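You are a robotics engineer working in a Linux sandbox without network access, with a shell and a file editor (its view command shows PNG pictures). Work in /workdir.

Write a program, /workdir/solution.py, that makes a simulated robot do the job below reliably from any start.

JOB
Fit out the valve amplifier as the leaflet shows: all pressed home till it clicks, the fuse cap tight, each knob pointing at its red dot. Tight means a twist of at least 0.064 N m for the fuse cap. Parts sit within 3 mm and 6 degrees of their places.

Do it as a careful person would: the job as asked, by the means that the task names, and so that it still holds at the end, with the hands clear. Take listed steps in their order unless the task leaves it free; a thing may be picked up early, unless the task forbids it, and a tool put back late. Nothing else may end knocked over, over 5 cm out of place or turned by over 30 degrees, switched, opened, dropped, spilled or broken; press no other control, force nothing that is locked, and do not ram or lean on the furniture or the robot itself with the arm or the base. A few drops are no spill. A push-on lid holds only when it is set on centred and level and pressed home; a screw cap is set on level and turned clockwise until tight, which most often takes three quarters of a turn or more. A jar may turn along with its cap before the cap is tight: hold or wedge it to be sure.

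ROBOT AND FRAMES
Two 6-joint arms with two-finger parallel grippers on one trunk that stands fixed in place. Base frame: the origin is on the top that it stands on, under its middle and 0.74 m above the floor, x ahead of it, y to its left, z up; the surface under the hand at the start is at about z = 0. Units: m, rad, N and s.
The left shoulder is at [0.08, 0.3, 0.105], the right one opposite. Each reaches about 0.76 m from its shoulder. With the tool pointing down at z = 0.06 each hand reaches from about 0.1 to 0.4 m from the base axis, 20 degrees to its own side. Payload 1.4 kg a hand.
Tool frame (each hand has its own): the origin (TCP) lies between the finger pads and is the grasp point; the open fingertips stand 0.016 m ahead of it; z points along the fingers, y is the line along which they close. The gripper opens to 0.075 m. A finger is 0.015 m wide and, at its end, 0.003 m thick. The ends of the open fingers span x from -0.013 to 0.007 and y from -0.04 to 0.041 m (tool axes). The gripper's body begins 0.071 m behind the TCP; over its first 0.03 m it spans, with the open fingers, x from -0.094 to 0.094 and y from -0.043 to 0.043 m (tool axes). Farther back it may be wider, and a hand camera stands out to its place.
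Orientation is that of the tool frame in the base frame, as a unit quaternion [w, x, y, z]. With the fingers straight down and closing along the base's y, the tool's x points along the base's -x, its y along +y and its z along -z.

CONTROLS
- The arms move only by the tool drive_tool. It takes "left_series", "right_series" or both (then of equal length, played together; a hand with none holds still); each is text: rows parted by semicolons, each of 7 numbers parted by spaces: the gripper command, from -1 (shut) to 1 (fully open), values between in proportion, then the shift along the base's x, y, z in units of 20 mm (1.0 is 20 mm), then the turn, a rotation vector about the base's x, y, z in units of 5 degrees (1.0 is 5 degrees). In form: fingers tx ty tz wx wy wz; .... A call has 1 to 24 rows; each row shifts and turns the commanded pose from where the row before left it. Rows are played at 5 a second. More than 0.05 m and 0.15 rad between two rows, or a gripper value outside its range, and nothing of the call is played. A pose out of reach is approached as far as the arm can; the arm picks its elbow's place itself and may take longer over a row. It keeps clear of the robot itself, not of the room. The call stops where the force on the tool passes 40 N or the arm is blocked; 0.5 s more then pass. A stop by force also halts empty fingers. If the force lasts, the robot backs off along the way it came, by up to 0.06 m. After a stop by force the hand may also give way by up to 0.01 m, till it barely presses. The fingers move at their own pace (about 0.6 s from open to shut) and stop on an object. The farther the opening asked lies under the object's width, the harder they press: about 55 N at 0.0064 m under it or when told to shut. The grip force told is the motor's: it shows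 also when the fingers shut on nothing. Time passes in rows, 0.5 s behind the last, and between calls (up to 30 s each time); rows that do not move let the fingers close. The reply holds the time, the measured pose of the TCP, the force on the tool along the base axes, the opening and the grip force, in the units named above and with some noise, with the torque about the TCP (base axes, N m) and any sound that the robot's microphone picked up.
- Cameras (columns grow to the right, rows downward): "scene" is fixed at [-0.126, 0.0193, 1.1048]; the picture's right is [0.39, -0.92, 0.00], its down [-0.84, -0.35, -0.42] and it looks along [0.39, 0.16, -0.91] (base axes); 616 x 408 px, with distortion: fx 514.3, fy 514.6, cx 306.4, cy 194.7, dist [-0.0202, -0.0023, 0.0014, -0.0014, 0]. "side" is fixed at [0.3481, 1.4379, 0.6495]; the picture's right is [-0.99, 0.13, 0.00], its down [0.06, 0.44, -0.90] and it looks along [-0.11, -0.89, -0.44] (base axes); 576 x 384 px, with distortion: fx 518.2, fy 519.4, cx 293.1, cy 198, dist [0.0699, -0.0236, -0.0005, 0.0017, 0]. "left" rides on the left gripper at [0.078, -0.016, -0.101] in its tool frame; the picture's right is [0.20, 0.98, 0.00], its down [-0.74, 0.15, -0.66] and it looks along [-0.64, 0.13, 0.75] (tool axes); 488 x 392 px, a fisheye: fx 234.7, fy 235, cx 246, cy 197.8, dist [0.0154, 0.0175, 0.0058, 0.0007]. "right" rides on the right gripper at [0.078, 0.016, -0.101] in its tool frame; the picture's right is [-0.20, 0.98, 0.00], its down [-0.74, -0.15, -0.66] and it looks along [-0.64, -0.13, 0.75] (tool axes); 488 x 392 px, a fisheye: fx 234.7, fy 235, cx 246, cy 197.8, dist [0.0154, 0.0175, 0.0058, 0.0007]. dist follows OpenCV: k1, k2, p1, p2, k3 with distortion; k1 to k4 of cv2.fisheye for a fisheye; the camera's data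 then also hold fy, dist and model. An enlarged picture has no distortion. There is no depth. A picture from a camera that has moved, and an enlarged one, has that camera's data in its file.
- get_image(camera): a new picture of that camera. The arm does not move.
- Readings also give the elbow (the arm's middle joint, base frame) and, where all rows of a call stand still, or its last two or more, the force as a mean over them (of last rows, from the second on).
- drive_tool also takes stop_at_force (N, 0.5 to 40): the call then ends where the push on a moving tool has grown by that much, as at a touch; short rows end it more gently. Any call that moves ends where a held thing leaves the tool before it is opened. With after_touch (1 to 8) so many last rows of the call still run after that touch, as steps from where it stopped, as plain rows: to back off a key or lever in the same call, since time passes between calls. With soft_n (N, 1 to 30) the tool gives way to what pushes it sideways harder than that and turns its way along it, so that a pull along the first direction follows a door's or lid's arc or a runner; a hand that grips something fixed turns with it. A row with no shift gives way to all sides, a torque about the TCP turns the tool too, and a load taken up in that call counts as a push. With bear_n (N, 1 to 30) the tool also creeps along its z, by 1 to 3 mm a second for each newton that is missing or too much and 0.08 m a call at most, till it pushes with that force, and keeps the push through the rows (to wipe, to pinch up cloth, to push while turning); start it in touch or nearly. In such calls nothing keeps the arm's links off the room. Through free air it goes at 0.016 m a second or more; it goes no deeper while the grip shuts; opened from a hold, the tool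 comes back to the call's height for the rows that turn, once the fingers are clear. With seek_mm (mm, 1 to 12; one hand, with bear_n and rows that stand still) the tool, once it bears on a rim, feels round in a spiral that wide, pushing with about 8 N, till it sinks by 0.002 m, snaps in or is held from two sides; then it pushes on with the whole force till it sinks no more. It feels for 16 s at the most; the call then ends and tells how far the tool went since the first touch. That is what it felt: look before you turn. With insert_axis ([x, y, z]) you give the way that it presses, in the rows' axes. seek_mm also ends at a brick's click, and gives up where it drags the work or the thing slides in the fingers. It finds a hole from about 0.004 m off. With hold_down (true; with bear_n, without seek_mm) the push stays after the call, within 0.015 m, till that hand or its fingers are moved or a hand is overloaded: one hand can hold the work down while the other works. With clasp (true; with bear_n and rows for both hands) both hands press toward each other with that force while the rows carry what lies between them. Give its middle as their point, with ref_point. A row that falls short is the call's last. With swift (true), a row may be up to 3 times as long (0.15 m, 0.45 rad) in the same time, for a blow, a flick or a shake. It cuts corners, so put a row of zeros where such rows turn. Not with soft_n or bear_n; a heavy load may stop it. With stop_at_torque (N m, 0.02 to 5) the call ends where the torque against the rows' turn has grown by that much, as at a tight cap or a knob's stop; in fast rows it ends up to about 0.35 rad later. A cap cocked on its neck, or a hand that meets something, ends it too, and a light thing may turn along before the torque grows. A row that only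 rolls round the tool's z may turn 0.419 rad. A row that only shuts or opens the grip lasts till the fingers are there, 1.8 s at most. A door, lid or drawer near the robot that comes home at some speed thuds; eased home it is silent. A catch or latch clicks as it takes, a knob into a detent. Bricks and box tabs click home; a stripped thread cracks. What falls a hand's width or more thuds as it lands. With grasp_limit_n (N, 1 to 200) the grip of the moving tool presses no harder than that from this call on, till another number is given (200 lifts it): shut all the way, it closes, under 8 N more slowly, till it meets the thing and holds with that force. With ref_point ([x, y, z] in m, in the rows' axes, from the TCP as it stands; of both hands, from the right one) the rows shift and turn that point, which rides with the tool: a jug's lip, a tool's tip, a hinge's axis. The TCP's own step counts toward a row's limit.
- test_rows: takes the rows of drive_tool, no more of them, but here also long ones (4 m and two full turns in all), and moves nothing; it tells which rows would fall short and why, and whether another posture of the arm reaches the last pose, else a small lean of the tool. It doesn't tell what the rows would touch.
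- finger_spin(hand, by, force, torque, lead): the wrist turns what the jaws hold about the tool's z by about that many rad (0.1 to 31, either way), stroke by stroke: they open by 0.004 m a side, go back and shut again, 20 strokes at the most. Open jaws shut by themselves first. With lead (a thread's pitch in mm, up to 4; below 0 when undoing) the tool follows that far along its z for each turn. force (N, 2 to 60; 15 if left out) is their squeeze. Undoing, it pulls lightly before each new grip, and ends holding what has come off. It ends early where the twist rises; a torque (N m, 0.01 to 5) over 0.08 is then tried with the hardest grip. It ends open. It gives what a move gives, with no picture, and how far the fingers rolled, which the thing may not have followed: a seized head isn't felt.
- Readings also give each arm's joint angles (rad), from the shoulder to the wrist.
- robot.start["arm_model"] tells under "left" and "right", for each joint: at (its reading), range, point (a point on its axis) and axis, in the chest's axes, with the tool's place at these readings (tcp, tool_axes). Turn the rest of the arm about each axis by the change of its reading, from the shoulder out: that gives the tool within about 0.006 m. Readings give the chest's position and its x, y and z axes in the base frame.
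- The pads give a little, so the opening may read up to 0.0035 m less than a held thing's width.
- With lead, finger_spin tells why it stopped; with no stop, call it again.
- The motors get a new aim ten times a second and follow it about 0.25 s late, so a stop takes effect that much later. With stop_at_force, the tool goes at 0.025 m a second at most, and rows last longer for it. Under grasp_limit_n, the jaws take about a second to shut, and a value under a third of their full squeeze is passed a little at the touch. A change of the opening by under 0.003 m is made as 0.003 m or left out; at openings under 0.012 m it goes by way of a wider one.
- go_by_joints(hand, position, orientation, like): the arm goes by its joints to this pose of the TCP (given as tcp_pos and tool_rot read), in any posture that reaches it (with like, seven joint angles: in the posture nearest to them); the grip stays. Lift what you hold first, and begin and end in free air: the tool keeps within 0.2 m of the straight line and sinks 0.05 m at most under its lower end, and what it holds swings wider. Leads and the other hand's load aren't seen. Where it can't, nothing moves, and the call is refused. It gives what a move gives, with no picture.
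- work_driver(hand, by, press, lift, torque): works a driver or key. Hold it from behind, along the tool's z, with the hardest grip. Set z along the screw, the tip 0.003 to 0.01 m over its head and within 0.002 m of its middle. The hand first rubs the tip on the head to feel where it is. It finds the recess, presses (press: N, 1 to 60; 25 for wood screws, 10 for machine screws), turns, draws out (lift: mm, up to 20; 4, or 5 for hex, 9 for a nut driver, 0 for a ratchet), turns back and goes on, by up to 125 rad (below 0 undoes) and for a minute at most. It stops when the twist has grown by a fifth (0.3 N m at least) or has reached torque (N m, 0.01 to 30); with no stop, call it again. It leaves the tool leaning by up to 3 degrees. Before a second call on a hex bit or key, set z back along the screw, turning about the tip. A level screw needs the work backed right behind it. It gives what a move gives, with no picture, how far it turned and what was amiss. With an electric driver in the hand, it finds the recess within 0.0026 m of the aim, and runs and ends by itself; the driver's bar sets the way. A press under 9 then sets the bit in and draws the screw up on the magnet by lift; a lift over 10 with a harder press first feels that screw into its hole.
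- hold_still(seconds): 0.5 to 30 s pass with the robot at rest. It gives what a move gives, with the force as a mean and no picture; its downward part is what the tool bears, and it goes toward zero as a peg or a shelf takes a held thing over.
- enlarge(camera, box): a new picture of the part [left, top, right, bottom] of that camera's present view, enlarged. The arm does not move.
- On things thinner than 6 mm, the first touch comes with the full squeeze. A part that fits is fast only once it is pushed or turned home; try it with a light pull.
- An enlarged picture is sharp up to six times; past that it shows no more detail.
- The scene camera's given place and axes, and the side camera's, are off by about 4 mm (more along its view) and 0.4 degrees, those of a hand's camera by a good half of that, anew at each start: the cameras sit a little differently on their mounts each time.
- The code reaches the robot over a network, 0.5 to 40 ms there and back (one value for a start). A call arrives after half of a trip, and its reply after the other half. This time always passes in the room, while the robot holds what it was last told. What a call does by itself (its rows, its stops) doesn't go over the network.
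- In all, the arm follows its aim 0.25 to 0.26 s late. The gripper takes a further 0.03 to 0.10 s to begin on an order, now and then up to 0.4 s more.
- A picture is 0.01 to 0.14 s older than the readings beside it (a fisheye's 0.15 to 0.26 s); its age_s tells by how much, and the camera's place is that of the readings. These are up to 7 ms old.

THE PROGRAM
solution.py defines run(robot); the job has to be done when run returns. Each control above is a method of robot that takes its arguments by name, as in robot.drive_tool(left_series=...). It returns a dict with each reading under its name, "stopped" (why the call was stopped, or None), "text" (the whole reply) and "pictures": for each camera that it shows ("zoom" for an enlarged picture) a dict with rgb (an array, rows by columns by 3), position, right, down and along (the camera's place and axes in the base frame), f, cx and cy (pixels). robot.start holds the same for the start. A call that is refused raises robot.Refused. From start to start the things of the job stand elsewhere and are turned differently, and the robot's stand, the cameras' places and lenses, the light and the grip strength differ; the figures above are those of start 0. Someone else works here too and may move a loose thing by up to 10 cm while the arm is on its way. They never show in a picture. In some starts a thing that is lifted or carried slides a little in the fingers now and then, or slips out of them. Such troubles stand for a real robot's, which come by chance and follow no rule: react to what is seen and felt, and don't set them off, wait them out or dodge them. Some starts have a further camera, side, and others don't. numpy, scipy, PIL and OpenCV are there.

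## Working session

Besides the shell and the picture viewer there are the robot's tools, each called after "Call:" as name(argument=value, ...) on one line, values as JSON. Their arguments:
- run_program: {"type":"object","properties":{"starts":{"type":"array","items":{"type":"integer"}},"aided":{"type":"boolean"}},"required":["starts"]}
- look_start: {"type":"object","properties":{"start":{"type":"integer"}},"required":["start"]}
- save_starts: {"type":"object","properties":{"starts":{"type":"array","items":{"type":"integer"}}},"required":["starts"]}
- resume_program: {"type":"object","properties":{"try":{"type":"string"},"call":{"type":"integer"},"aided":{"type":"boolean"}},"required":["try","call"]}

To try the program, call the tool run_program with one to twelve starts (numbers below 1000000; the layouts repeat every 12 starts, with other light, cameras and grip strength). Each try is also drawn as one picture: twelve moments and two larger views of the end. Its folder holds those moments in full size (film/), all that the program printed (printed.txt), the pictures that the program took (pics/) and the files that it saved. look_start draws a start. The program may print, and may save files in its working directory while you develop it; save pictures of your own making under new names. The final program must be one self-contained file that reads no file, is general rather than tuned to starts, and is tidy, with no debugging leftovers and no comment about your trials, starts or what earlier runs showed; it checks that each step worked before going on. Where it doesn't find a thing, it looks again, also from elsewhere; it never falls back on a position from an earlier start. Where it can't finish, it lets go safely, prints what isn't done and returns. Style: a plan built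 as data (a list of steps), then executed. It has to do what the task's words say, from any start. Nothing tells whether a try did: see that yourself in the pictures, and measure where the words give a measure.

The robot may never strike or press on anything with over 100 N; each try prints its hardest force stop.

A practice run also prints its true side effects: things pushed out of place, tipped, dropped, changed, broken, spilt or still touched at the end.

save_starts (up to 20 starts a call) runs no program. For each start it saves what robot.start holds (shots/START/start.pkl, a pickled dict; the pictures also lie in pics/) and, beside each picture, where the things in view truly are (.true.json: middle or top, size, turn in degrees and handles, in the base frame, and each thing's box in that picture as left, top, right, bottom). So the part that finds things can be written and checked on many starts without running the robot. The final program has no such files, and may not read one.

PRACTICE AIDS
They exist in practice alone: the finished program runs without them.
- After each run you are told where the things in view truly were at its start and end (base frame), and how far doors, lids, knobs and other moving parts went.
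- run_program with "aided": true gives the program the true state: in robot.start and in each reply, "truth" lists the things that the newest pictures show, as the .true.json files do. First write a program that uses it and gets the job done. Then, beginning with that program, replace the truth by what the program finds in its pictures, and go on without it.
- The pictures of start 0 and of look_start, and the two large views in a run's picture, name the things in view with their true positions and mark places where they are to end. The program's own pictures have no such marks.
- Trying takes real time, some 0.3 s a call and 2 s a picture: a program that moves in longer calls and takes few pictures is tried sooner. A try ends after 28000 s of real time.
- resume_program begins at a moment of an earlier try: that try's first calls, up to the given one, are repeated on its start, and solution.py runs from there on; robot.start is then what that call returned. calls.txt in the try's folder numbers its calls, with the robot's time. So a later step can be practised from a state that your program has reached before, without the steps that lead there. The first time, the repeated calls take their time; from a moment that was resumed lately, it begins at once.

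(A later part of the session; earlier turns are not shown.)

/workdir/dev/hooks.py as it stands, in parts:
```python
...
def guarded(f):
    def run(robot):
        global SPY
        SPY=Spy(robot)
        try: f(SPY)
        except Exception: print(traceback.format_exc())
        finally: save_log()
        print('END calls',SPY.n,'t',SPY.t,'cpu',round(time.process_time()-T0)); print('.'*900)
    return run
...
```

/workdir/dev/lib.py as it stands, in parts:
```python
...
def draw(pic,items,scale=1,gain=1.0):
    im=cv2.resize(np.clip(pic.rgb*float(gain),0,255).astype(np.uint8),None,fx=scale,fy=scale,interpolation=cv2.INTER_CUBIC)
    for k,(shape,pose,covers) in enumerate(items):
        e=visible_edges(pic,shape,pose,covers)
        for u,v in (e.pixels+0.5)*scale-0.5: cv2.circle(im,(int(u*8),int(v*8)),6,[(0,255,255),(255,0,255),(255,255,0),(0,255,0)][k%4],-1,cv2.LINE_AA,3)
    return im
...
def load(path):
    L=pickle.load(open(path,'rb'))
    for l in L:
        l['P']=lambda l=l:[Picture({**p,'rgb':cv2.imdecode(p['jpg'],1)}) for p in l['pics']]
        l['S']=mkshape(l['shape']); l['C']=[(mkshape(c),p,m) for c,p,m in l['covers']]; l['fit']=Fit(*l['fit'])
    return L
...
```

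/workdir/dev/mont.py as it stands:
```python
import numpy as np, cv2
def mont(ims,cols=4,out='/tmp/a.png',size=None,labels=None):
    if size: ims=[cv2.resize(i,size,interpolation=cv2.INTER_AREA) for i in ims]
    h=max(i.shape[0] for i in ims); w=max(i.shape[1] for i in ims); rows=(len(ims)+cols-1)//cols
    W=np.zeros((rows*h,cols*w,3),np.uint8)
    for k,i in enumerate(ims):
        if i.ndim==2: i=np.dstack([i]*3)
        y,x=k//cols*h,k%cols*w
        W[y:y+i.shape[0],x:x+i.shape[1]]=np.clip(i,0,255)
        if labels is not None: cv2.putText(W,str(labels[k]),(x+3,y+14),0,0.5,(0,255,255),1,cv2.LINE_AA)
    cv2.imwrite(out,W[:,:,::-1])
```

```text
   watch([left knob cost 1.8 lean 0 play 14 on chassis]) -> [0.1 0.  1.2] tilt [-0.5 -0.1] yaw -0.2 inhand [-0.1  0.1  0.2] [-0.1 -0.1 -1.4] w 21.9 TRUE [ 0.1 -0.9] z 0 tilt 1 yaw -1
     push 2 @1499 [ 0.1 -0.   1.2] tilt [-0.5 -0.1] yaw -0.2 F [0.21, 0.44, 1.96]
     push 4 @1500 [-0.2 -0.4  0.9] tilt [-0.4  0.1] yaw -0.2 F [-0.26, 0.39, 3.87]
     push 6 @1501 [-0.4 -0.8  0.7] tilt [-0.5  0.1] yaw -0.2 F [0.35, -0.03, 5.36]
     push 8 @1502 [-0.5 -1.   0.5] tilt [-0.5  0.1] yaw -0.0 F [0.85, 0.0, 8.11]
     push 10 @1503 [-0.5 -0.9  0.4] tilt [-0.7 -0.1] yaw -0.1 F [0.38, -0.53, 9.48]
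     push 12 @1504 [-0.5 -0.7  0.2] tilt [-0.7  0. ] yaw 0.1 F [-0.5, 0.16, 11.89]
     push 14 @1505 [-0.9 -1.2  0. ] tilt [-0.5  0.2] yaw 0.0 F [0.13, 0.04, 14.36]
     push 16 @1506 [-1.1 -1.5  0. ] tilt [-0.5  0.2] yaw 0.0 F [0.43, 0.33, 15.16]
     push 18 @1507 [-0.9 -1.2 -0.3] tilt [-0.6  0.3] yaw -0.1 F [0.16, 0.05, 16.86]
   !1508 drive_tool ['heard: snap']
     push 20 @1508 [-1.1 -1.3 -1.3] tilt [-0.4  0.4] yaw 0.1 F [0.44, 0.07, 18.44]
     push 10 @1509 [-0.3 -1.3 -0.7] tilt [-0.6 -0.1] yaw 0.5 F [0.99, -0.77, 10.95]
       fit#341 sight chassis @1517 share 0.71 n 335 step [ 0.2 -0.  -0.2] [ 0.2 -0.3 -0. ]
       fit#342 gauge knob @1517 share 0.61 n 388 step [-0.  -0.   0.3] [-0.3  0.1  0.3]
    gauge(left, knob) -> 1 [-0.  -0.   0.3] [-0.3  0.1  0.3]
   inspect([left knob cost 1.8 lean 0 play 14 on chassis]) ->  TRUE [ 0.1 -0.9] z -1 tilt 0 yaw -1
 back_off() @1517 t 1742 cpu 212
The amplifier is fitted out.
END calls 1523 t 1756.8 cpu 212
....................................................................................................................................................................................................................................................................................................................................................................................................................................................................................................................................................................................................................................................................................................................................................................................................................................................................................................................................

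start 113: the program ran to its end; ended at 2003 s after 1710 calls; force stops 0; side effects: none; picture: runs/029_start113/film.png
truly, at the start (base frame, m): valve amplifier chassis middle [0.252, 0.278, 0.057], turned -90.0 degrees; output valve middle [0.107, 0.595, 0.015], turned -100.0 degrees; output valve middle [0.305, 0.585, 0.052], turned -90.0 degrees; rectifier valve middle [0.245, 0.515, 0.056], turned -90.0 degrees; preamp valve middle [0.18, 0.515, 0.042], turned -90.0 degrees; valve shield middle [0.313, 0.032, 0.052], turned -85.0 degrees; preamp valve middle [0.31, 0.515, 0.042], turned -90.0 degrees; valve shield middle [0.323, -0.084, 0.052], turned -85.0 degrees; pointer knob middle [0.19, 0.022, 0.029], turned -85.0 degrees; pointer knob middle [0.194, -0.036, 0.029], turned -85.0 degrees; pointer knob middle [0.199, -0.093, 0.029], turned -85.0 degrees; fuse cap middle [0.261, -0.088, 0.033], turned -85.0 degrees; pilot lens middle [0.252, 0.027, 0.029], turned -85.0 degrees; red band t-shirt middle [0.377, -0.272, 0.036], its own corners (two of the hem, then the upper outer ends) [[0.436, -0.247, 0.001], [0.386, -0.294, 0.001], [0.271, -0.261, 0.006], [0.351, -0.232, 0.001]], the middle of its top edge [0.363, -0.254, 0.073], 17% lying open; amplifier leaflet middle [0.534, 0.087, 0.133], turned -92.0 degrees; valve block middle [0.245, 0.55, 0.01], turned -90.0 degrees
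truly, at the end (base frame, m): valve amplifier chassis middle [0.252, 0.278, 0.057], turned -91.0 degrees; output valve middle [0.301, 0.334, 0.101], turned 54.0 degrees; output valve middle [0.3, 0.277, 0.1], turned -76.0 degrees; rectifier valve middle [0.3, 0.221, 0.104], turned -151.0 degrees; preamp valve middle [0.239, 0.36, 0.09], turned -166.0 degrees; valve shield middle [0.239, 0.36, 0.09], turned -75.0 degrees; preamp valve middle [0.218, 0.41, 0.09], turned -46.0 degrees; valve shield middle [0.218, 0.41, 0.09], turned 45.0 degrees; pointer knob middle [0.2, 0.318, 0.068], turned -91.0 degrees; pointer knob middle [0.2, 0.263, 0.068], turned -91.0 degrees; pointer knob middle [0.199, 0.208, 0.068], turned -92.0 degrees; fuse cap middle [0.239, 0.178, 0.083], turned -16.0 degrees; pilot lens middle [0.199, 0.143, 0.068], turned -91.0 degrees; valve block middle [0.245, 0.55, 0.01], turned -90.0 degrees
 0. 0.] [ 0.1 -0.  -0.1]
   watch([right knob cost 1.6 lean 30 play 14 on chassis]) -> [-0.3 -0.   1.3] tilt [-0.6 -0.7] yaw 0.3 inhand [ 0.1 -0.2  0.1] [-0.2 -0.2  2.3] w 23.0 TRUE [-0.1  0.2] z 0 tilt 1 yaw -1
     push 2 @1685 [ 0.7 -0.3  1.3] tilt [-0.5 -0.8] yaw 0.2 F [-0.39, -0.86, 0.86]
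     push 4 @1686 [ 0.5 -0.5  0.9] tilt [-0.8 -0.5] yaw 0.2 F [-0.23, -1.45, 2.61]
     push 6 @1687 [ 0.5 -0.5  0.4] tilt [-0.8 -0.5] yaw 0.0 F [-0.13, -0.39, 4.32]
     push 8 @1688 [ 0.4 -0.6  0.1] tilt [-0.6 -0.4] yaw 0.1 F [-0.05, 1.33, 7.72]
     push 10 @1689 [-0.1 -1.1 -0.8] tilt [-1.1 -0.2] yaw 0.1 F [0.14, -0.45, 8.56]
     push 12 @1690 [-0.  -1.1 -1.4] tilt [-0.9 -0.4] yaw 0.1 F [0.02, -0.39, 10.54]
     push 14 @1691 [ 0.3 -1.4 -1.8] tilt [-0.8 -0.5] yaw 0.3 F [-0.02, 0.35, 13.74]
     push 16 @1692 [-0.5 -2.1 -2.6] tilt [-1.2 -0.4] yaw 0.2 F [-0.13, -0.31, 14.72]
     push 18 @1693 [-0.  -2.9 -3.6] tilt [-1.  -0.8] yaw 0.2 F [-0.28, -0.11, 16.78]
   !1694 drive_tool ['heard: snap']
     push 20 @1694 [-0.2 -3.7 -5.1] tilt [-1.3 -0.8] yaw 0.3 F [-0.67, -0.53, 18.46]
     push 10 @1695 [ 0.2 -1.1 -2.4] tilt [-0.5 -0.4] yaw 0.1 F [0.05, -0.73, 9.08]
       fit#373 sight chassis @1703 share 0.56 n 533 step [0.2 0.1 0.1] [ 0.1  0.2 -0.1]
       fit#374 gauge knob @1703 share 0.62 n 368 step [ 0.1 -0.4  0.3] [ 0.1 -0.  -2.1]
    gauge(right, knob) -> 1 [ 0.1 -0.4  0.3] [ 0.1 -0.  -2.1]
   inspect([right knob cost 1.6 lean 30 play 14 on chassis]) ->  TRUE [0.9 0.2] z -1 tilt 0 yaw -1
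 back_off() @1703 t 1985 cpu 239
The amplifier is fitted out.
END calls 1710 t 2003.4 cpu 240
....................................................................................................................................................................................................................................................................................................................................................................................................................................................................................................................................................................................................................................................................................................................................................................................................................................................................................................................................

start 114: the program ran to its end; ended at 1797 s after 1590 calls; force stops 0; side effects: none; picture: runs/029_start114/film.png
truly, at the start (base frame, m): valve amplifier chassis middle [0.245, 0.277, 0.057], turned -80.0 degrees; output valve middle [0.118, 0.65, 0.015], turned 56.0 degrees; output valve middle [0.305, 0.585, 0.052], turned -90.0 degrees; rectifier valve middle [0.245, 0.515, 0.056], turned -90.0 degrees; preamp valve middle [0.18, 0.515, 0.042], turned -90.0 degrees; valve shield middle [0.308, 0.02, 0.052], turned -93.0 degrees; preamp valve middle [0.31, 0.515, 0.042], turned -90.0 degrees; valve shield middle [0.302, -0.096, 0.052], turned -93.0 degrees; pointer knob middle [0.184, 0.026, 0.029], turned -93.0 degrees; pointer knob middle [0.181, -0.032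, 0.029], turned -93.0 degrees; pointer knob middle [0.179, -0.09, 0.029], turned -93.0 degrees; fuse cap middle [0.24, -0.093, 0.033], turned -93.0 degrees; pilot lens middle [0.246, 0.023, 0.029], turned -93.0 degrees; red band t-shirt middle [0.377, -0.272, 0.037], its own corners (two of the hem, then the upper outer ends) [[0.436, -0.247, 0.001], [0.386, -0.294, 0.001], [0.271, -0.261, 0.006], [0.351, -0.232, 0.001]], the middle of its top edge [0.364, -0.255, 0.073], 17% lying open; amplifier leaflet middle [0.533, 0.176, 0.133], turned -103.0 degrees; valve block middle [0.245, 0.55, 0.01], turned -90.0 degrees
truly, at the end (base frame, m): valve amplifier chassis middle [0.245, 0.277, 0.057], turned -80.0 degrees; output valve middle [0.283, 0.341, 0.1], turned 95.0 degrees; output valve middle [0.292, 0.285, 0.1], turned 160.0 degrees; rectifier valve middle [0.302, 0.23, 0.104], turned -156.0 degrees; preamp valve middle [0.218, 0.356, 0.09], turned -95.0 degrees; valve shield middle [0.218, 0.356, 0.09], turned -50.0 degrees; preamp valve middle [0.189, 0.402, 0.09], turned -20.0 degrees; valve shield middle [0.189, 0.402, 0.09], turned 69.0 degrees; pointer knob middle [0.187, 0.308, 0.068], turned -81.0 degrees; pointer knob middle [0.205, 0.2, 0.068], turned -81.0 degrees; pointer knob middle [0.196, 0.254, 0.068], turned -80.0 degrees; fuse cap middle [0.25, 0.177, 0.083], turned -96.0 degrees; pilot lens middle [0.216, 0.136, 0.068], turned -81.0 degrees; valve block middle [0.245, 0.548, 0.01], turned -89.0 degrees
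-0.  -0.1 -0.6] w 22.1 TRUE [-0.9  0.2] z 0 tilt 0 yaw 0
     push 2 @1566 [ 0.1 -0.3  1.2] tilt [0.4 0. ] yaw 0.1 F [0.66, -0.25, 0.53]
     push 4 @1567 [ 0.2 -0.1  1. ] tilt [0.3 0.3] yaw 0.1 F [-0.11, -0.99, 5.72]
     push 6 @1568 [ 0.1 -0.2  0.8] tilt [0.3 0.2] yaw 0.1 F [-0.26, -0.47, 7.55]
     push 8 @1569 [-0.4 -0.8  0.4] tilt [0.1 0.3] yaw 0.1 F [-0.21, -0.06, 8.76]
     push 10 @1570 [-0.4 -0.6  0.3] tilt [0.1 0.3] yaw 0.1 F [-0.73, -0.85, 11.3]
     push 12 @1571 [-0.7 -0.9  0.2] tilt [0.1 0.3] yaw 0.0 F [-0.59, -0.2, 12.84]
     push 14 @1572 [-0.8 -0.8  0. ] tilt [0.1 0.2] yaw 0.0 F [-0.12, -0.08, 14.32]
     push 16 @1573 [-0.7 -0.4 -0.2] tilt [0.2 0.4] yaw -0.0 F [-0.73, -0.44, 17.1]
     push 18 @1574 [-1.  -0.6 -0.4] tilt [0.1 0.2] yaw -0.0 F [-0.6, -0.69, 19.24]
   !1575 drive_tool ['heard: snap']
     push 20 @1575 [-1.3 -0.5 -1.6] tilt [0.1 0.5] yaw -0.1 F [-0.96, -1.23, 19.92]
     push 10 @1576 [-0.6 -0.7 -0.8] tilt [0.2 0.3] yaw -0.1 F [0.06, -0.25, 9.83]
       fit#358 sight chassis @1584 share 0.73 n 332 step [-0.5 -0.3 -0.2] [ 0.1 -0.1  0.1]
       fit#359 gauge knob @1584 share 0.59 n 386 step [-0.2  0.   0.6] [-0.1 -0.   0.8]
    gauge(left, knob) -> 1 [-0.2  0.   0.6] [-0.1 -0.   0.8]
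   inspect([left knob cost 2.2 lean 0 play 14 on chassis]) ->  TRUE [-1.1 -0.8] z -1 tilt 0 yaw -1
 back_off() @1584 t 1781 cpu 183
   !1588 drive_tool ['left hand out of reach, approached as far as the arm can: row 14 (row 14: joint 4 at its end (1 is at the shoulder); short by 0.005 m and 0.0 rad)']
The amplifier is fitted out.
END calls 1590 t 1797.2 cpu 183
....................................................................................................................................................................................................................................................................................................................................................................................................................................................................................................................................................................................................................................................................................................................................................................................................................................................................................................................................
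```

```bash
cd /workdir; sed -i "s/print('.'\*900)/print('.'*2300)/" dev/hooks.py; for s in $(seq 103 114); do echo "== $s"; grep -E "^[a-z][a-z ]+: |stopped|thud|barred|^ hunt.*->" runs/029_start$s/printed.txt | cut -c1-150 | uniq -c | head -14; done
```

```text
== 103
      1  hunt(output valve) -> [159.4 448.7  14.2] tilt 90 TRUE off [1.6 0.3 0.8] tilt 91
== 104
      1 outer shield: the chassis is not where it was
      1 fuse cap: the fuse cap does not go in
== 105
      1  hunt(output valve) -> [126.3 146.   16.4] tilt 91 TRUE off [-1.3  2.  -1.4] tilt 91
      2 fuse: the fuse does not go down
== 106
      1  hunt(output valve) -> [110.8 682.8  17.2] tilt 91 TRUE off [-0.8 -4.8 -2.2] tilt 91
      1  hunt(output valve) -> [434.9 596.   15.3] tilt 91 TRUE off [-0.9 -2.  -0.3] tilt 91
      2 fuse: the fuse does not go down
== 107
      1  hunt(output valve) -> [121.6 430.3  17.8] tilt 90 TRUE off [ 1.4 -0.3 -2.8] tilt 91
     15 tightening the fuse cap: the fingers missed the fuse cap
== 108
      1  hunt(output valve) -> [139.1 650.2  14. ] tilt 91 TRUE off [-2.1 -3.2  1. ] tilt 91
      1 middle output valve: the output valve does not click home
      1 fuse: the hand does not get to the fuse
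      1 right knob: the hand does not get to the knob
== 109
      1  hunt(output valve) -> [115.9 432.7  17.1] tilt 91 TRUE off [ 0.1  2.3 -2.1] tilt 91
      1 left output valve: the valve block is not where it was
      1    !583 drive_tool ['heard: snap', 'stopped in row 2 (left hand): the force on the tool passed its limit at 40 N (the readings are from after the stop
      1 outer shield: the hand does not get to the valve shield
      1 left knob: the hand does not get to the knob
== 110
      1 fuse: the fuse does not go down
== 111
      1  hunt(output valve) -> [168.9 447.4  14.7] tilt 91 TRUE off [1.1 0.6 0.3] tilt 91
      1  hunt(output valve) -> [263.4 522.7  15. ] tilt 91 TRUE off [0.6 1.3 0. ] tilt 91
     10 fuse: the fuse can't be set down as it is held
      1 fuse: the fuse is not where it was
      1  hunt(fuse) -> [ 233.1 -250.1   23.2] tilt 90 TRUE off [-0.1  1.1 -0.2] tilt 90
      1 fuse: the fuse can't be set down as it is held
      1  hunt(fuse) -> [ 225.5 -380.8    3.2] tilt 90 TRUE off [-0.5 -0.2 -0.2] tilt 90
      1 fuse: the fuse can't be set down as it is held
      1  hunt(fuse) -> [ 226.4 -382.     3.2] tilt 90 TRUE off [-0.4 -0.  -0.2] tilt 90
      1 fuse: the fuse can't be set down as it is held
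      1  hunt(fuse) -> [ 224.9 -386.8    3.2] tilt 90 TRUE off [ 0.1  0.8 -0.2] tilt 90
      1  hunt(fuse) -> [ 225.4 -385.4    3.2] tilt 90 TRUE off [-0.4  0.4 -0.2] tilt 90
      1  hunt(fuse) -> [ 229.  -386.     3.2] tilt 90 TRUE off [-1.   0.  -0.2] tilt 90
      1 fuse: the fuse can't be set down as it is held
== 112
      1  hunt(output valve) -> [ 62.7 635.   15.4] tilt 92 TRUE off [-2.7 -4.  -0.4] tilt 91
== 113
      1  hunt(output valve) -> [108.8 597.1  15.7] tilt 92 TRUE off [-1.8 -2.1 -0.7] tilt 91
      1 left output valve: the output valve does not click home
== 114
      1  hunt(output valve) -> [114.8 649.   14.7] tilt 91 TRUE off [3.2 1.  0.3] tilt 91
      1 outer shield: the hand does not get to the valve shield
```

```bash
cd /workdir; grep -n "carry_out" runs/029_start107/printed.txt | tail -3; awk '/^carry_out\(fuse cap/{f=1} f' runs/029_start107/printed.txt | head -64 | sed 's/(\[left[^]]*\])//; s/  */ /g' | cut -c1-170
```

```text
545:carry_out(fuse) @748 t 914 cpu 170
592:carry_out(fuse cap) @820 t 989 cpu 175
631:carry_out(tightening the fuse cap) @884 t 1060 cpu 180
carry_out(fuse cap) @820 t 989 cpu 175
 choose() -> [right fuse cap cost 2.8 lean 30 play 14 on chassis]
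 take([right fuse cap cost 2.8 lean 30 play 14 on chassis]) @824 t 1001 cpu 175
 fit#224 sight parts board @829 share 0.63 n 874 step [-0.2 0. 0.2] [0.1 0. 0.1]
 fit#225 sight fuse cap 8 @829 share 0.61 n 174 step [ 0.1 -0.1 0. ] [ 0. -0. -0.]
 see_loose(right, fuse cap) -> [ 277.4 -223.5 32.6] tilt 0 TRUE off [ 0.6 -0.5 0.4] tilt 0 tips [ 281.6 -217.3 120.1]
 choose() -> [right fuse cap cost 3.1 lean 30 play 14 on chassis]
 fit#226 sight parts board @834 share 0.64 n 676 step [ 0.4 0. -0.3] [-0.1 -0.1 -0.1]
 fit#227 sight fuse cap 8 @834 share 0.61 n 164 step [0.2 0.1 0. ] [-0. -0. -0.]
 see_loose(right, fuse cap) -> [ 277.5 -223.6 32.6] tilt 0 TRUE off [ 0.5 -0.4 0.4] tilt 0 tips [ 284.7 -218. 62.8]
 fit#228 sight parts board @841 share 0.64 n 707 step [0.4 0.1 0.5] [ 0.1 0.1 -0. ]
 fit#229 sight fuse cap 8 @841 share 0.61 n 162 step [ 0. -0. 0.] [ 0. -0. -0.]
 see_loose(right, fuse cap) -> [ 277.5 -223.6 32.6] tilt 0 TRUE off [ 0.5 -0.4 0.4] tilt 0 tips [ 284.4 -220.1 50.7]
 fit#230 sight parts board @847 share 0.62 n 699 step [-0.4 -0.2 0. ] [ 0. -0. 0.1]
 fit#231 sight fuse cap 8 @847 share 0.68 n 160 step [ 0.1 -0.1 0. ] [ 0. -0. -0.]
 see_loose(right, fuse cap) -> [ 277.5 -223.7 32.6] tilt 0 TRUE off [ 0.5 -0.3 0.4] tilt 0 tips [ 284.4 -220. 33.1]
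 fit(fuse cap, fuse cap) @852 t 1025 cpu 177
 choose() -> [right fuse cap cost 1.0 lean 30 play 14 on chassis]
 fit#232 sight chassis @856 share 0.66 n 714 step [-0.5 1. 0.3] [0.3 0. 0.2]
 fit#233 watch fuse cap @856 share 0.63 n 154 step [ 0.1 -0.4 0.4] [ 0.4 -0.4 0. ]
 fit#234 watch fuse cap @856 share 0.63 n 154 step [ 0.1 -0.5 0.5] [ 0.4 -0.4 0. ]
 watch([right fuse cap cost 1.0 lean 30 play 14 on chassis]) -> [ 3.4 -2.5 79.7] tilt [-0.6 0. ] yaw -0.8 inhand [ 0.1 -0.4 0.4] [ 0.4 -0.4 0. ] w 19.9 TRUE [ 3.4 -2.4] z
 choose() -> [right fuse cap cost 1.0 lean 30 play 14 on chassis]
 fit#235 sight chassis @860 share 0.65 n 720 step [ 0.6 -0.4 -0.2] [ 0.1 -0. -0.1]
 fit#236 watch fuse cap @860 share 0.63 n 154 step [ 0. -0.2 0.1] [ 0.1 -0.4 -0. ]
 fit#237 watch fuse cap @860 share 0.63 n 154 step [ 0. -0.2 0.1] [ 0.1 -0.4 -0. ]
 watch([right fuse cap cost 1.0 lean 30 play 14 on chassis]) -> [-2.4 4.1 17.6] tilt [ 0.2 -0.3] yaw 0.8 inhand [-0.1 -0.2 0.1] [ 0.1 -0. -0. ] w 19.9 TRUE [-2.2 4.9] z 1
 fit#238 sight chassis @867 share 0.65 n 713 step [ 1.2 -1.3 -1.6] [-0.3 -0.1 -0.2]
 fit#239 watch fuse cap @867 share 0.61 n 154 step [-0. -0. 0.] [-0.1 -0.3 -0. ]
 fit#240 watch fuse cap @867 share 0.62 n 154 step [-0. -0. 0.] [-0.1 -0.3 -0. ]
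 watch([right fuse cap cost 1.0 lean 30 play 14 on chassis]) -> [ 0.2 4.7 16.5] tilt [-0.6 -1.3] yaw 0.6 inhand [-0.1 -0.2 0.1] [ 0. 0.1 -0. ] w 19.9 TRUE [0.8 4.7] z 15 
 push 2 @872 [ 1.6 13.8 -3.1] tilt [ 0. -0.8] yaw 1.1 F [-1.49, 1.56, 15.94]
 push 2 @873 [ 2.8 14.7 -4.8] tilt [-1.1 -2.6] yaw 1.1 F [-3.99, 1.31, 20.41]
 push 2 @874 [ 2.9 14.6 -6.2] tilt [-1.3 -4. ] yaw 1.4 F [-3.86, 2.32, 19.61]
 push 4 @875 [ 2.3 13.6 -8. ] tilt [-1.2 -4. ] yaw 1.4 F [-4.52, 1.37, 21.5]
 fit#241 sight chassis @884 share 0.58 n 585 step [ 2.3 -2.2 -2.5] [-0.4 -0.2 -0.6]
 fit#242 gauge fuse cap @884 share 0.33 n 42 step [0. 1.1 0.2] [-0.9 -0.5 -0. ]
 gauge(right, fuse cap) -> 1 [0. 1.1 0.2] [-0.9 -0.5 -0. ]
 inspect([right fuse cap cost 1.0 lean 30 play 14 on chassis]) -> 
carry_out(tightening the fuse cap) @884 t 1060 cpu 180
 wrench() -> [left fuse cap cost 2.4 lean 0 play 0 on chassis]
 fit#243 sight chassis @892 share 0.57 n 534 step [ 0. 0.2 -0.2] [-0.1 0.1 -0.2]
 fit#244 sight chassis @895 share 0.57 n 578 step [-0.1 0.6 0. ] [ 0. -0.1 -0. ]
 fit#245 sight chassis @900 share 0.58 n 576 step [ 0.2 0.2 -0.1] [-0. -0.1 0.1]
 mean_torque(6) -> 0.01167
 fit#246 sight chassis @913 share 0.57 n 535 step [-0. 0.1 -0.7] [-0. 0.1 -0. ]
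tightening the fuse cap: the fingers missed the fuse cap
 back_off() @918 t 1110 cpu 181
 wrench() -> [left fuse cap cost 3.7 lean 10 play 0 on chassis]
 fit#247 sight chassis @925 share 0.57 n 592 step [ 0.5 -0.3 -0.3] [-0.2 -0.1 0.1]
 fit#248 sight chassis @928 share 0.56 n 493 step [-0. -0.1 -0.1] [-0.2 0.1 0.1]
 fit#249 sight chassis @931 share 0.57 n 451 step [ 0.1 -0. -0.4] [ 0.1 -0.1 0. ]
 mean_torque(6) -> 0.01
 fit#250 sight chassis @944 share 0.59 n 315 step [ 0.4 0.1 -0.4] [-0.3 0. 0. ]
tightening the fuse cap: the fingers missed the fuse cap
 back_off() @948 t 1146 cpu 182
 wrench() -> [left fuse cap cost 5.4 lean 10 play 0 on chassis]
 fit#251 sight chassis @955 share 0.56 n 601 step [-0.5 -0.9 -0.5] [-0.4 0.1 -0.3]
 fit#252 sight chassis @958 share 0.57 n 576 step [-0.8 -0.9 0. ] [-0.1 -0. -0. ]
 fit#253 sight chassis @963 share 0.55 n 473 step [ 0.1 0.4 -0.3] [-0.2 -0.2 -0.1]
 mean_torque(6) -> 0.006667
 fit#254 sight chassis @976 share 0.51 n 187 step [ 0.4 0.1 -0.6] [-0.3 -0.1 -0. ]
tightening the fuse cap: the fingers missed the fuse cap
 back_off() @981 t 1183 cpu 184
```

```bash
cd /workdir/dev; cat > /tmp/vw.py <<'E'
import sys; sys.path.insert(0,'/workdir/dev')
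from lib import *
L=load(sys.argv[1]+'/log.pkl')
ims=[]
for i in map(int,sys.argv[2:]):
    l=L[i]; p=l['P']()[0]
    ims.append(draw(p,[(l['S'],l['fit'].pose,l['C'])],1.3))
h=max(i.shape[0] for i in ims)
cv2.imwrite('/tmp/a.png',np.hstack([np.pad(i,((0,h-i.shape[0]),(0,0),(0,0))) for i in ims])[...,::-1])
E
cp /tmp/vw.py vw.py; python vw.py ../runs/029_start107 235 238 241; sed -n '860,876p' ../runs/029_start107/calls.txt | tr '\n' ';'; grep -n "reach\|meet" ../runs/029_start107/printed.txt | head
```

```text
860 1033.8 s enlarge;861 1035.1 s drive_tool;862 1035.8 s drive_tool;863 1036.6 s drive_tool;864 1037.3 s drive_tool;865 1038.1 s drive_tool;866 1038.1 s get_image;867 1038.2 s enlarge;868 1039.5 s drive_tool;869 1040.2 s drive_tool;870 1041.0 s drive_tool;871 1041.7 s drive_tool;872 1043.3 s drive_tool;873 1045.0 s drive_tool;874 1046.4 s drive_tool;875 1047.9 s drive_tool;876 1052.5 s drive_tool;728:   !1288 drive_tool ['left hand out of reach, approached as far as the arm can: row 12 (row 12: joint 4 at its end (1 is at the shoulder); short by 0.006 m and 0.0 rad)']
```

View /tmp/a.png

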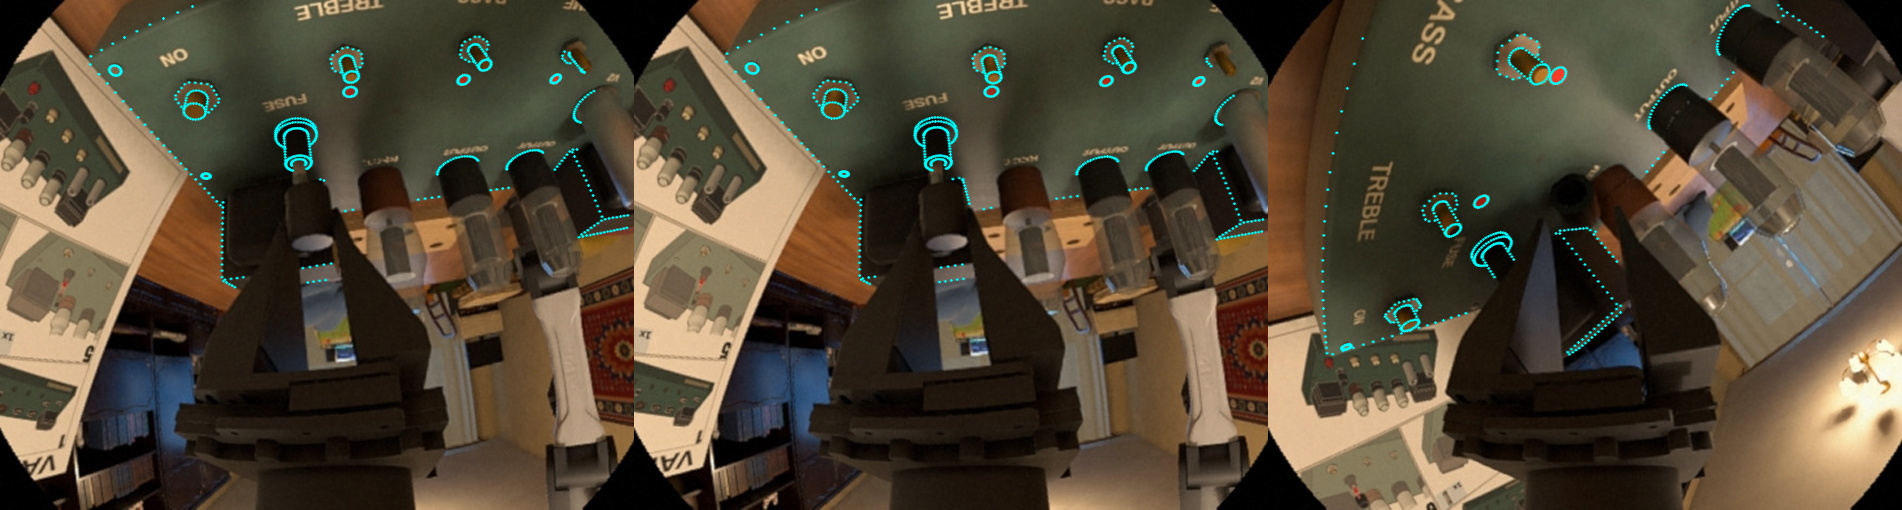

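View /workdir/runs/029_start107/film.png

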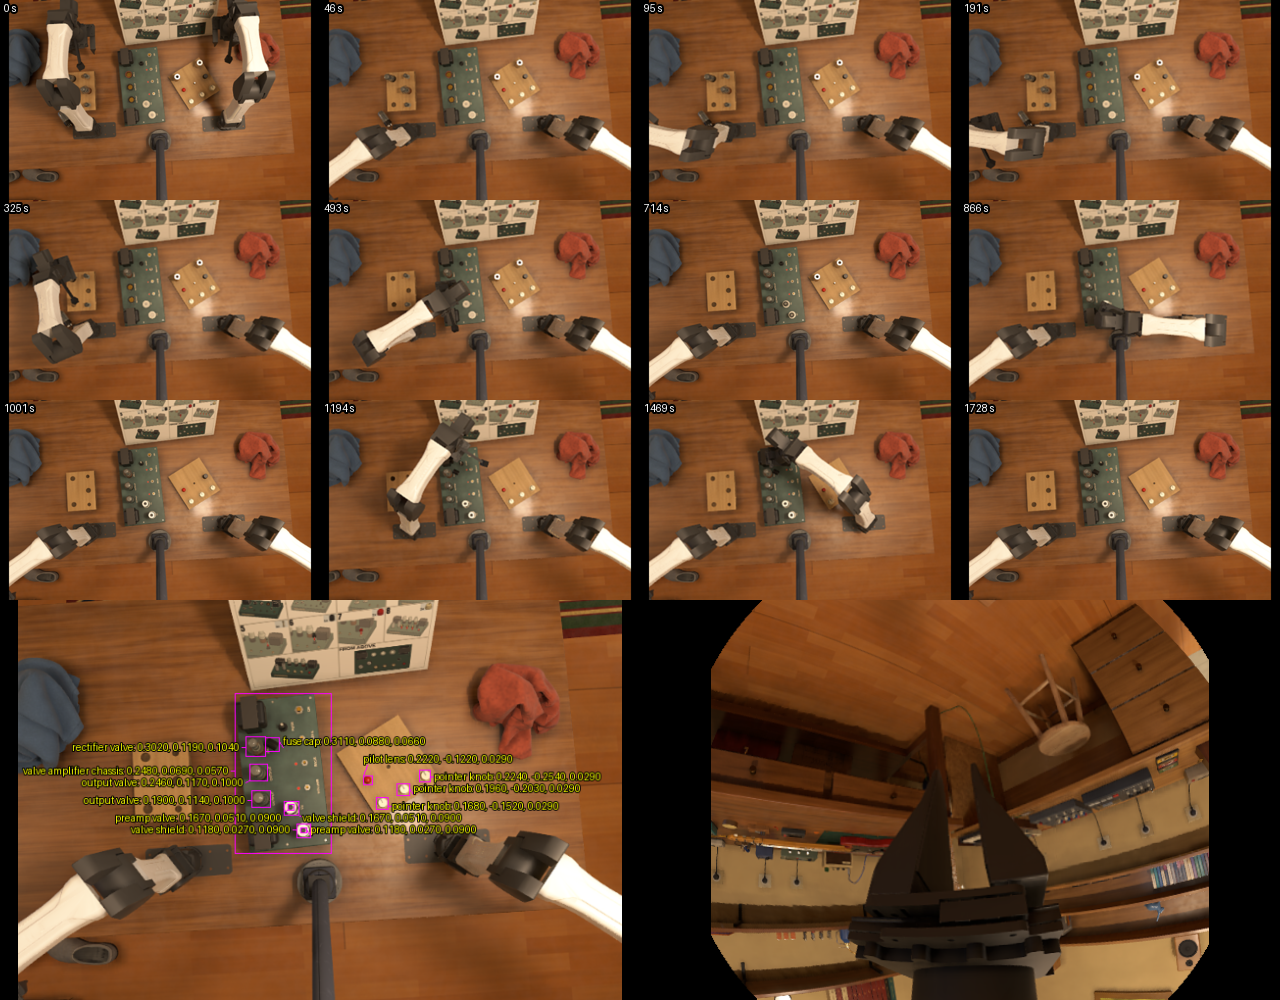

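```bash
cd /workdir; f(){ sed 's/(\[\(left\|right\)[^]]*\]\(, fuse\)*)//; s/  */ /g' | cut -c1-150; }; awk '/^carry_out\(fuse\)/{f=1} f' runs/029_start111/printed.txt | grep -v "fit#\|vantage" | head -40 | sed 's/  */ /g' | cut -c1-170; echo; awk '/^carry_out\(fuse\)/{f=1} /^carry_out\(fuse cap/{f=0} f' runs/029_start105/printed.txt | grep -v "fit#\|see_loose" | f | head -75
```

```text
carry_out(fuse) @810 t 1012 cpu 222
 choose() -> [right fuse cost 6.3 lean 30 play 14 on chassis]
 take([right fuse cost 6.3 lean 30 play 14 on chassis]) @813 t 1021 cpu 222
 see_loose(right, fuse) -> [ 245.5 -249.7 24. ] tilt 0 TRUE off [-0.5 -0.3 0. ] tilt 0 tips [ 250.6 -253.9 115.1]
 choose() -> [right fuse cost 6.3 lean 30 play 14 on chassis]
 see_loose(right, fuse) -> [ 245.5 -250.2 24. ] tilt 0 TRUE off [-0.5 0.2 0. ] tilt 0 tips [ 249.5 -241.7 58.9]
 see_loose(right, fuse) -> [ 245.5 -250.3 24. ] tilt 0 TRUE off [-0.5 0.3 0. ] tilt 0 tips [ 249.5 -243.3 45.7]
 see_loose(right, fuse) -> [ 245.5 -250.5 24. ] tilt 0 TRUE off [-0.5 0.5 0. ] tilt 0 tips [ 248.6 -243.4 31.3]
 fit(fuse, fuse) @844 t 1050 cpu 224
 choose() -> [right fuse cost 4.0 lean 30 play 14 on chassis]
 watch([right fuse cost 4.0 lean 30 play 14 on chassis]) -> [ 0.7 2.2 33.8] tilt [-1.7 -0.1] yaw -150.2 inhand [-1.5 0.7 0.5] [ 0.8 1.8 -0. ] w 4.8 TRUE [2.6 0.2] z 33 ti
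 choose() -> 
fuse: the fuse can't be set down as it is held
 back_off() @849 t 1058 cpu 225
 fit(fuse, fuse) @851 t 1060 cpu 225
 choose() -> 
fuse: the fuse can't be set down as it is held
 back_off() @851 t 1060 cpu 225
 put_down(fuse) @853 t 1063 cpu 225
 choose() -> [right fuse cost 11.4 lean 28 play 14 on parts board]
 watch([right fuse cost 11.4 lean 28 play 14 on parts board]) -> [-0.4 2.5 88.9] tilt [ 0.1 -1. ] yaw -89.4 inhand [-0.4 0.2 -0.3] [ 0.3 0.5 -0. ] w 4.8
 choose() -> [right fuse cost 11.3 lean 28 play 14 on parts board]
 watch([right fuse cost 11.3 lean 28 play 14 on parts board]) -> [ 0.1 -2.1 26.8] tilt [-0. -0.2] yaw -90.0 inhand [-0.1 0. -0.1] [-0.1 -0. -0. ] w 4.8
 watch([right fuse cost 11.3 lean 28 play 14 on parts board]) -> [-0.1 -0.4 16.5] tilt [-0. 0.3] yaw -90.2 inhand [-0.1 0. -0.2] [-0.1 -0.2 -0. ] w 4.8
 push 2 @870 [-4.7 -1.4 11.9] tilt [-0.5 0.7] yaw -90.0 F [-0.13, 0.26, -0.03]
 push 2 @871 [-4.4 -1.3 11.6] tilt [-0.6 0.9] yaw -90.0 F [-1.6, -0.78, 4.68]
 push 2.5 @872 [-4.3 -1. 11.5] tilt [-0.5 0.9] yaw -89.9 F [-0.72, -0.31, 5.75]
 push 2 stir 3 @873 [-2.4 -0.7 11.4] tilt [-0.5 1.3] yaw -89.6 F [-1.44, -0.55, 4.83]
 push 2 @874 [-2.3 -0.5 11.4] tilt [-0.5 1.4] yaw -89.5 F [-1.74, -0.68, 4.73]
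 push 2.5 @875 [-2.2 -0.3 11.4] tilt [-0.7 1.7] yaw -89.6 F [-1.57, -0.81, 5.1]
 watch([right fuse cost 11.3 lean 28 play 14 on parts board]) -> [-3.5 0.5 11.9] tilt [-0.2 2.8] yaw -89.4 inhand [ 1. -0.5 0. ] [-0.6 -1.4 0. ] w 4.8
 push 2 stir 4 @879 [1.3 0.2 7. ] tilt [-0.8 1.6] yaw -89.7 F [-0.13, 0.23, 0.12]
 push 2 @880 [0.9 0.3 3.4] tilt [-0.6 1.3] yaw -89.7 F [0.38, -0.04, 0.1]
 push 2 @881 [ 1.1 -0.1 0.3] tilt [-0.5 1.3] yaw -89.8 F [-0.44, 0.56, 0.62]
 push 2 @882 [1.1 0.4 0.1] tilt [-0.4 1.1] yaw -89.6 F [-0.16, -0.19, 3.16]
 push 2.5 @883 [ 1.1 0.8 -0. ] tilt [-0.3 1. ] yaw -89.6 F [-0.08, 0.08, 3.85]
 choose() -> [right fuse cost 10.0 lean 30 play 14 on chassis]
 take([right fuse cost 10.0 lean 30 play 14 on chassis]) @888 t 1104 cpu 228
 see_loose(right, fuse) -> [ 245.8 -249.2 24. ] tilt 0 TRUE off [0.2 0.2 0. ] tilt 0 tips [ 252.5 -254.9 114.3]
 choose() -> [right fuse cost 9.9 lean 30 play 14 on chassis]

carry_out(fuse) @694 t 872 cpu 156
 choose() -> [right fuse cost 4.4 lean 10 play 14 on chassis]
 take @697 t 881 cpu 157
 choose() -> [right fuse cost 4.6 lean 0 play 14 on chassis]
 fit(fuse, fuse) @724 t 904 cpu 158
 choose() -> [right fuse cost 3.1 lean 0 play 14 on chassis]
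 watch -> [ 25.1 -9. 100.8] tilt [-4.2 -3.5] yaw -104.9 inhand [0.5 0.6 0.4] [ 1.1 -0.8 0. ] w 4.9
 choose() -> [right fuse cost 3.1 lean 1 play 14 on chassis]
 watch -> [-1.4 0.8 32.1] tilt [-4. 4.5] yaw -105.1 inhand [ 0.1 0.4 -0.5] [ 5. -2.9 -0. ] w 4.9 TRUE [-1.7 -0.6] z 32 tilt 1 yaw -105
 watch -> [-1. 0.3 22.8] tilt [0.1 0.2] yaw -104.9 inhand [-0. 0.2 -0.1] [ 4.8 -2.7 -0. ] w 4.9 TRUE [ 0.3 -1.1] z 22 tilt 7 yaw -105
 push 2 @742 [-2.6 -1.2 18.8] tilt [0.1 0.7] yaw -105.2 F [0.04, 0.3, 0.71]
 push 2 @743 [-2.5 -0.8 18.7] tilt [0.1 0.6] yaw -105.1 F [-0.04, -0.37, 3.15]
 push 2.5 @744 [-2.6 -0.7 18.6] tilt [0. 0.8] yaw -105.1 F [-0.73, -0.2, 2.93]
 push 2 stir 3 @745 [-0. -0.2 14.5] tilt [0.2 1.2] yaw -105.1 F [-0.04, 0.26, -0.05]
 push 2 @746 [-0.1 0.2 11.4] tilt [0.2 1.1] yaw -105.1 F [0.69, 0.41, 0.82]
 push 2 @747 [0.3 0.8 8.7] tilt [0.3 0.9] yaw -105.1 F [-0.05, -0.44, 0.32]
 push 2 @748 [ 0.2 -0.2 7.5] tilt [0.3 0.9] yaw -105.1 F [0.22, 0.53, 2.25]
 push 2 @749 [0.3 0.1 7.4] tilt [0.2 0.8] yaw -105.1 F [0.19, 0.24, 2.28]
 push 2.5 @750 [ 0.2 -0.3 7.3] tilt [0.2 0.8] yaw -105.1 F [0.31, 0.13, 3.02]
 push 4 @751 [ 0.1 -0.4 7. ] tilt [0. 0.7] yaw -105.1 F [0.42, 0.39, 3.9]
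 push 7 @752 [-0.4 -0.2 6.7] tilt [-0.1 0.6] yaw -105.1 F [-0.36, 0.74, 5.74]
 push 10 @753 [-0.7 -0.3 6.2] tilt [-0.1 0.7] yaw -104.9 F [-0.31, 0.66, 8.51]
 push 5 @754 [-0.2 -0.1 6.3] tilt [-0.3 0.5] yaw -104.9 F [-0.02, -0.26, 5.37]
fuse: the fuse does not go down
 back_off() @754 t 938 cpu 160
 fit(fuse, fuse) @757 t 944 cpu 160
 choose() -> [right fuse cost 3.4 lean 7 play 14 on chassis]
 watch -> [ 29.3 -10.3 90. ] tilt [-4.4 -5.2] yaw -60.2 inhand [ 0.2 0.2 -0.1] [ 0.7 -0.5 -0. ] w 4.9
 choose() -> [right fuse cost 3.4 lean 7 play 14 on chassis]
 watch -> [ 0.7 0.6 34.2] tilt [ 0.2 -0. ] yaw -59.8 inhand [-0.1 -0.1 0.2] [-0.3 0.2 -0. ] w 4.9 TRUE [0.8 0.8] z 33 tilt 7 yaw -60
 watch -> [ 0.3 0. 23.2] tilt [-0.1 -0.1] yaw -60.2 inhand [-0.2 -0.2 0.4] [-0.3 0.2 -0. ] w 4.9 TRUE [1.8 0.5] z 22 tilt 7 yaw -60
 push 2 @775 [ 0.1 -2.1 19.1] tilt [0.1 0.1] yaw -60.2 F [-0.03, 0.19, 0.35]
 push 2 @776 [ 0. -0.2 16.9] tilt [0.1 0.3] yaw -60.1 F [0.58, -0.08, 0.81]
 push 2 @777 [-0.4 -0.5 14.8] tilt [0.1 0.3] yaw -60.2 F [0.35, 0.07, 0.84]
 push 2 @778 [ 0.2 -0.2 13.5] tilt [0. 0.2] yaw -60.1 F [0.26, 0.18, 0.39]
 push 2 @779 [ 0.3 0. 12.3] tilt [0.1 0.2] yaw -60.2 F [-0.2, -0.06, 0.6]
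 push 2 @780 [ 0.2 0.4 10.9] tilt [0.3 0.1] yaw -60.2 F [-0.14, 0.29, 0.55]
 push 2 @781 [-0. -0. 9.1] tilt [0.3 0.1] yaw -60.3 F [0.22, 0.74, 0.35]
 push 2 @782 [ 0.2 -0.1 8.2] tilt [0.2 0.1] yaw -60.3 F [0.24, 0.39, 1.59]
 push 2 @783 [0.4 0.3 8.2] tilt [0.2 0.1] yaw -60.2 F [0.03, -0.17, 2.06]
 push 2.5 @784 [ 0.4 -0. 8.1] tilt [0.2 0.1] yaw -60.3 F [0.34, 0.2, 3.19]
 push 4 @785 [ 0.5 -0.3 7.8] tilt [0.1 0. ] yaw -60.3 F [0.46, 0.12, 4.72]
 push 7 @786 [ 0.3 -1.1 7.7] tilt [0.1 0.1] yaw -60.3 F [-0.64, 0.93, 5.24]
 push 10 @787 [ 0.3 -1. 7.3] tilt [-0.1 0.1] yaw -60.3 F [-0.13, 0.22, 9.0]
 push 5 @788 [ 0.3 -0.7 7.6] tilt [ 0.2 -0.2] yaw -60.3 F [0.71, 0.51, 4.96]
fuse: the fuse does not go down
 back_off() @788 t 972 cpu 162
 !791 drive_tool ['right hand out of reach, approached as far as the arm can: row 14 (row 14: joint 4 at its end (1 is at the shoulder); short by 0.00
 put_down(fuse) @791 t 978 cpu 162
 choose() -> [right fuse cost 6.2 lean 7 play 14 on parts board]
 watch -> [10.5 -7.9 84.5] tilt [-1.1 2.8] yaw 29.7 inhand [-0.3 -0.3 1.1] [-4.5 2.8 -0. ] w 4.9
 choose() -> [right fuse cost 6.3 lean 2 play 14 on parts board]
 watch -> [-0.5 -1.5 24.8] tilt [0.1 0.6] yaw 30.2 inhand [-0.1 -0.1 -0.1] [-0.2 0.1 -0. ] w 4.9
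 watch -> [-1. 0.2 17.4] tilt [0.1 0.1] yaw 29.9 inhand [-0.1 -0.1 -0. ] [-0.2 0.1 -0. ] w 4.9
 push 2 @808 [ 0.8 0.8 12.3] tilt [0.3 0. ] yaw 29.9 F [-1.3, 0.96, -0.04]
 push 2 @809 [ 0.4 0.1 11. ] tilt [0.4 0.2] yaw 29.9 F [0.03, 0.01, 0.34]
 push 2 @810 [0.6 0.1 9.7] tilt [0.3 0. ] yaw 29.9 F [0.29, -0.57, 0.65]
 push 2 @811 [0.6 0.5 8.1] tilt [0.3 0. ] yaw 29.9 F [0.12, -0.24, 0.08]
 push 2 @812 [-0. -0.3 6.4] tilt [ 0.3 -0.1] yaw 29.8 F [-0.01, 0.33, 0.66]
 push 2 @813 [ 0.3 -0.3 5.1] tilt [ 0.2 -0.1] yaw 29.9 F [-0.47, 0.23, 0.4]
 push 2 @814 [ 0.2 -0.3 3.8] tilt [ 0.2 -0.1] yaw 29.9 F [-0.18, -0.03, 0.35]
 push 2 @815 [ 0.3 -0.5 2.7] tilt [ 0.2 -0.1] yaw 29.8 F [-0.13, 0.43, 0.57]
 push 2 @816 [-0.3 -0.3 1.4] tilt [ 0.2 -0.1] yaw 29.8 F [0.81, 0.05, 1.7]
 push 2 @817 [-0.1 -0.4 1.3] tilt [ 0.2 -0.1] yaw 29.8 F [0.19, -0.22, 2.36]
 push 2.5 @818 [ 0.1 -0.2 1.4] tilt [ 0.2 -0.1] yaw 29.9 F [-0.14, -0.73, 3.54]
 choose() -> [right fuse cost 4.5 lean 30 play 14 on chassis]
 take @823 t 1007 cpu 164
 choose() -> [right fuse cost 4.7 lean 30 play 14 on chassis]
 fit(fuse, fuse) @851 t 1028 cpu 166
 choose() -> [right fuse cost 2.4 lean 30 play 14 on chassis]
 watch -> [ 2.9 -0.2 93.8] tilt [ 0.5 -2. ] yaw 44.6 inhand [1.4 1.9 0.3] [ 1.9 -1.5 0. ] w 4.8 TRUE [1.1 1.7] z 93 tilt 0 yaw 75
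 choose() -> [right fuse cost 2.7 lean 28 play 14 on chassis]
 watch -> [-0.5 0.5 37. ] tilt [ 0.1 -0.8] yaw 45.1 inhand [-0.3 -0.4 0.3] [ 0.4 -0.1 -0. ] w 4.8 TRUE [-0.4 0.1] z 36 tilt 2 yaw 75
 watch -> [-0.4 0.8 22.4] tilt [ 0.3 -0.3] yaw 45.1 inhand [-0.6 -0.6 0.6] [ 0.7 -0.2 -0. ] w 4.8 TRUE [-1.1 1.3] z 21 tilt 3 yaw 75
 push 2 @870 [-3.8 0.5 18.8] tilt [0.3 1. ] yaw 44.8 F [0.14, -0.02, 1.44]
```

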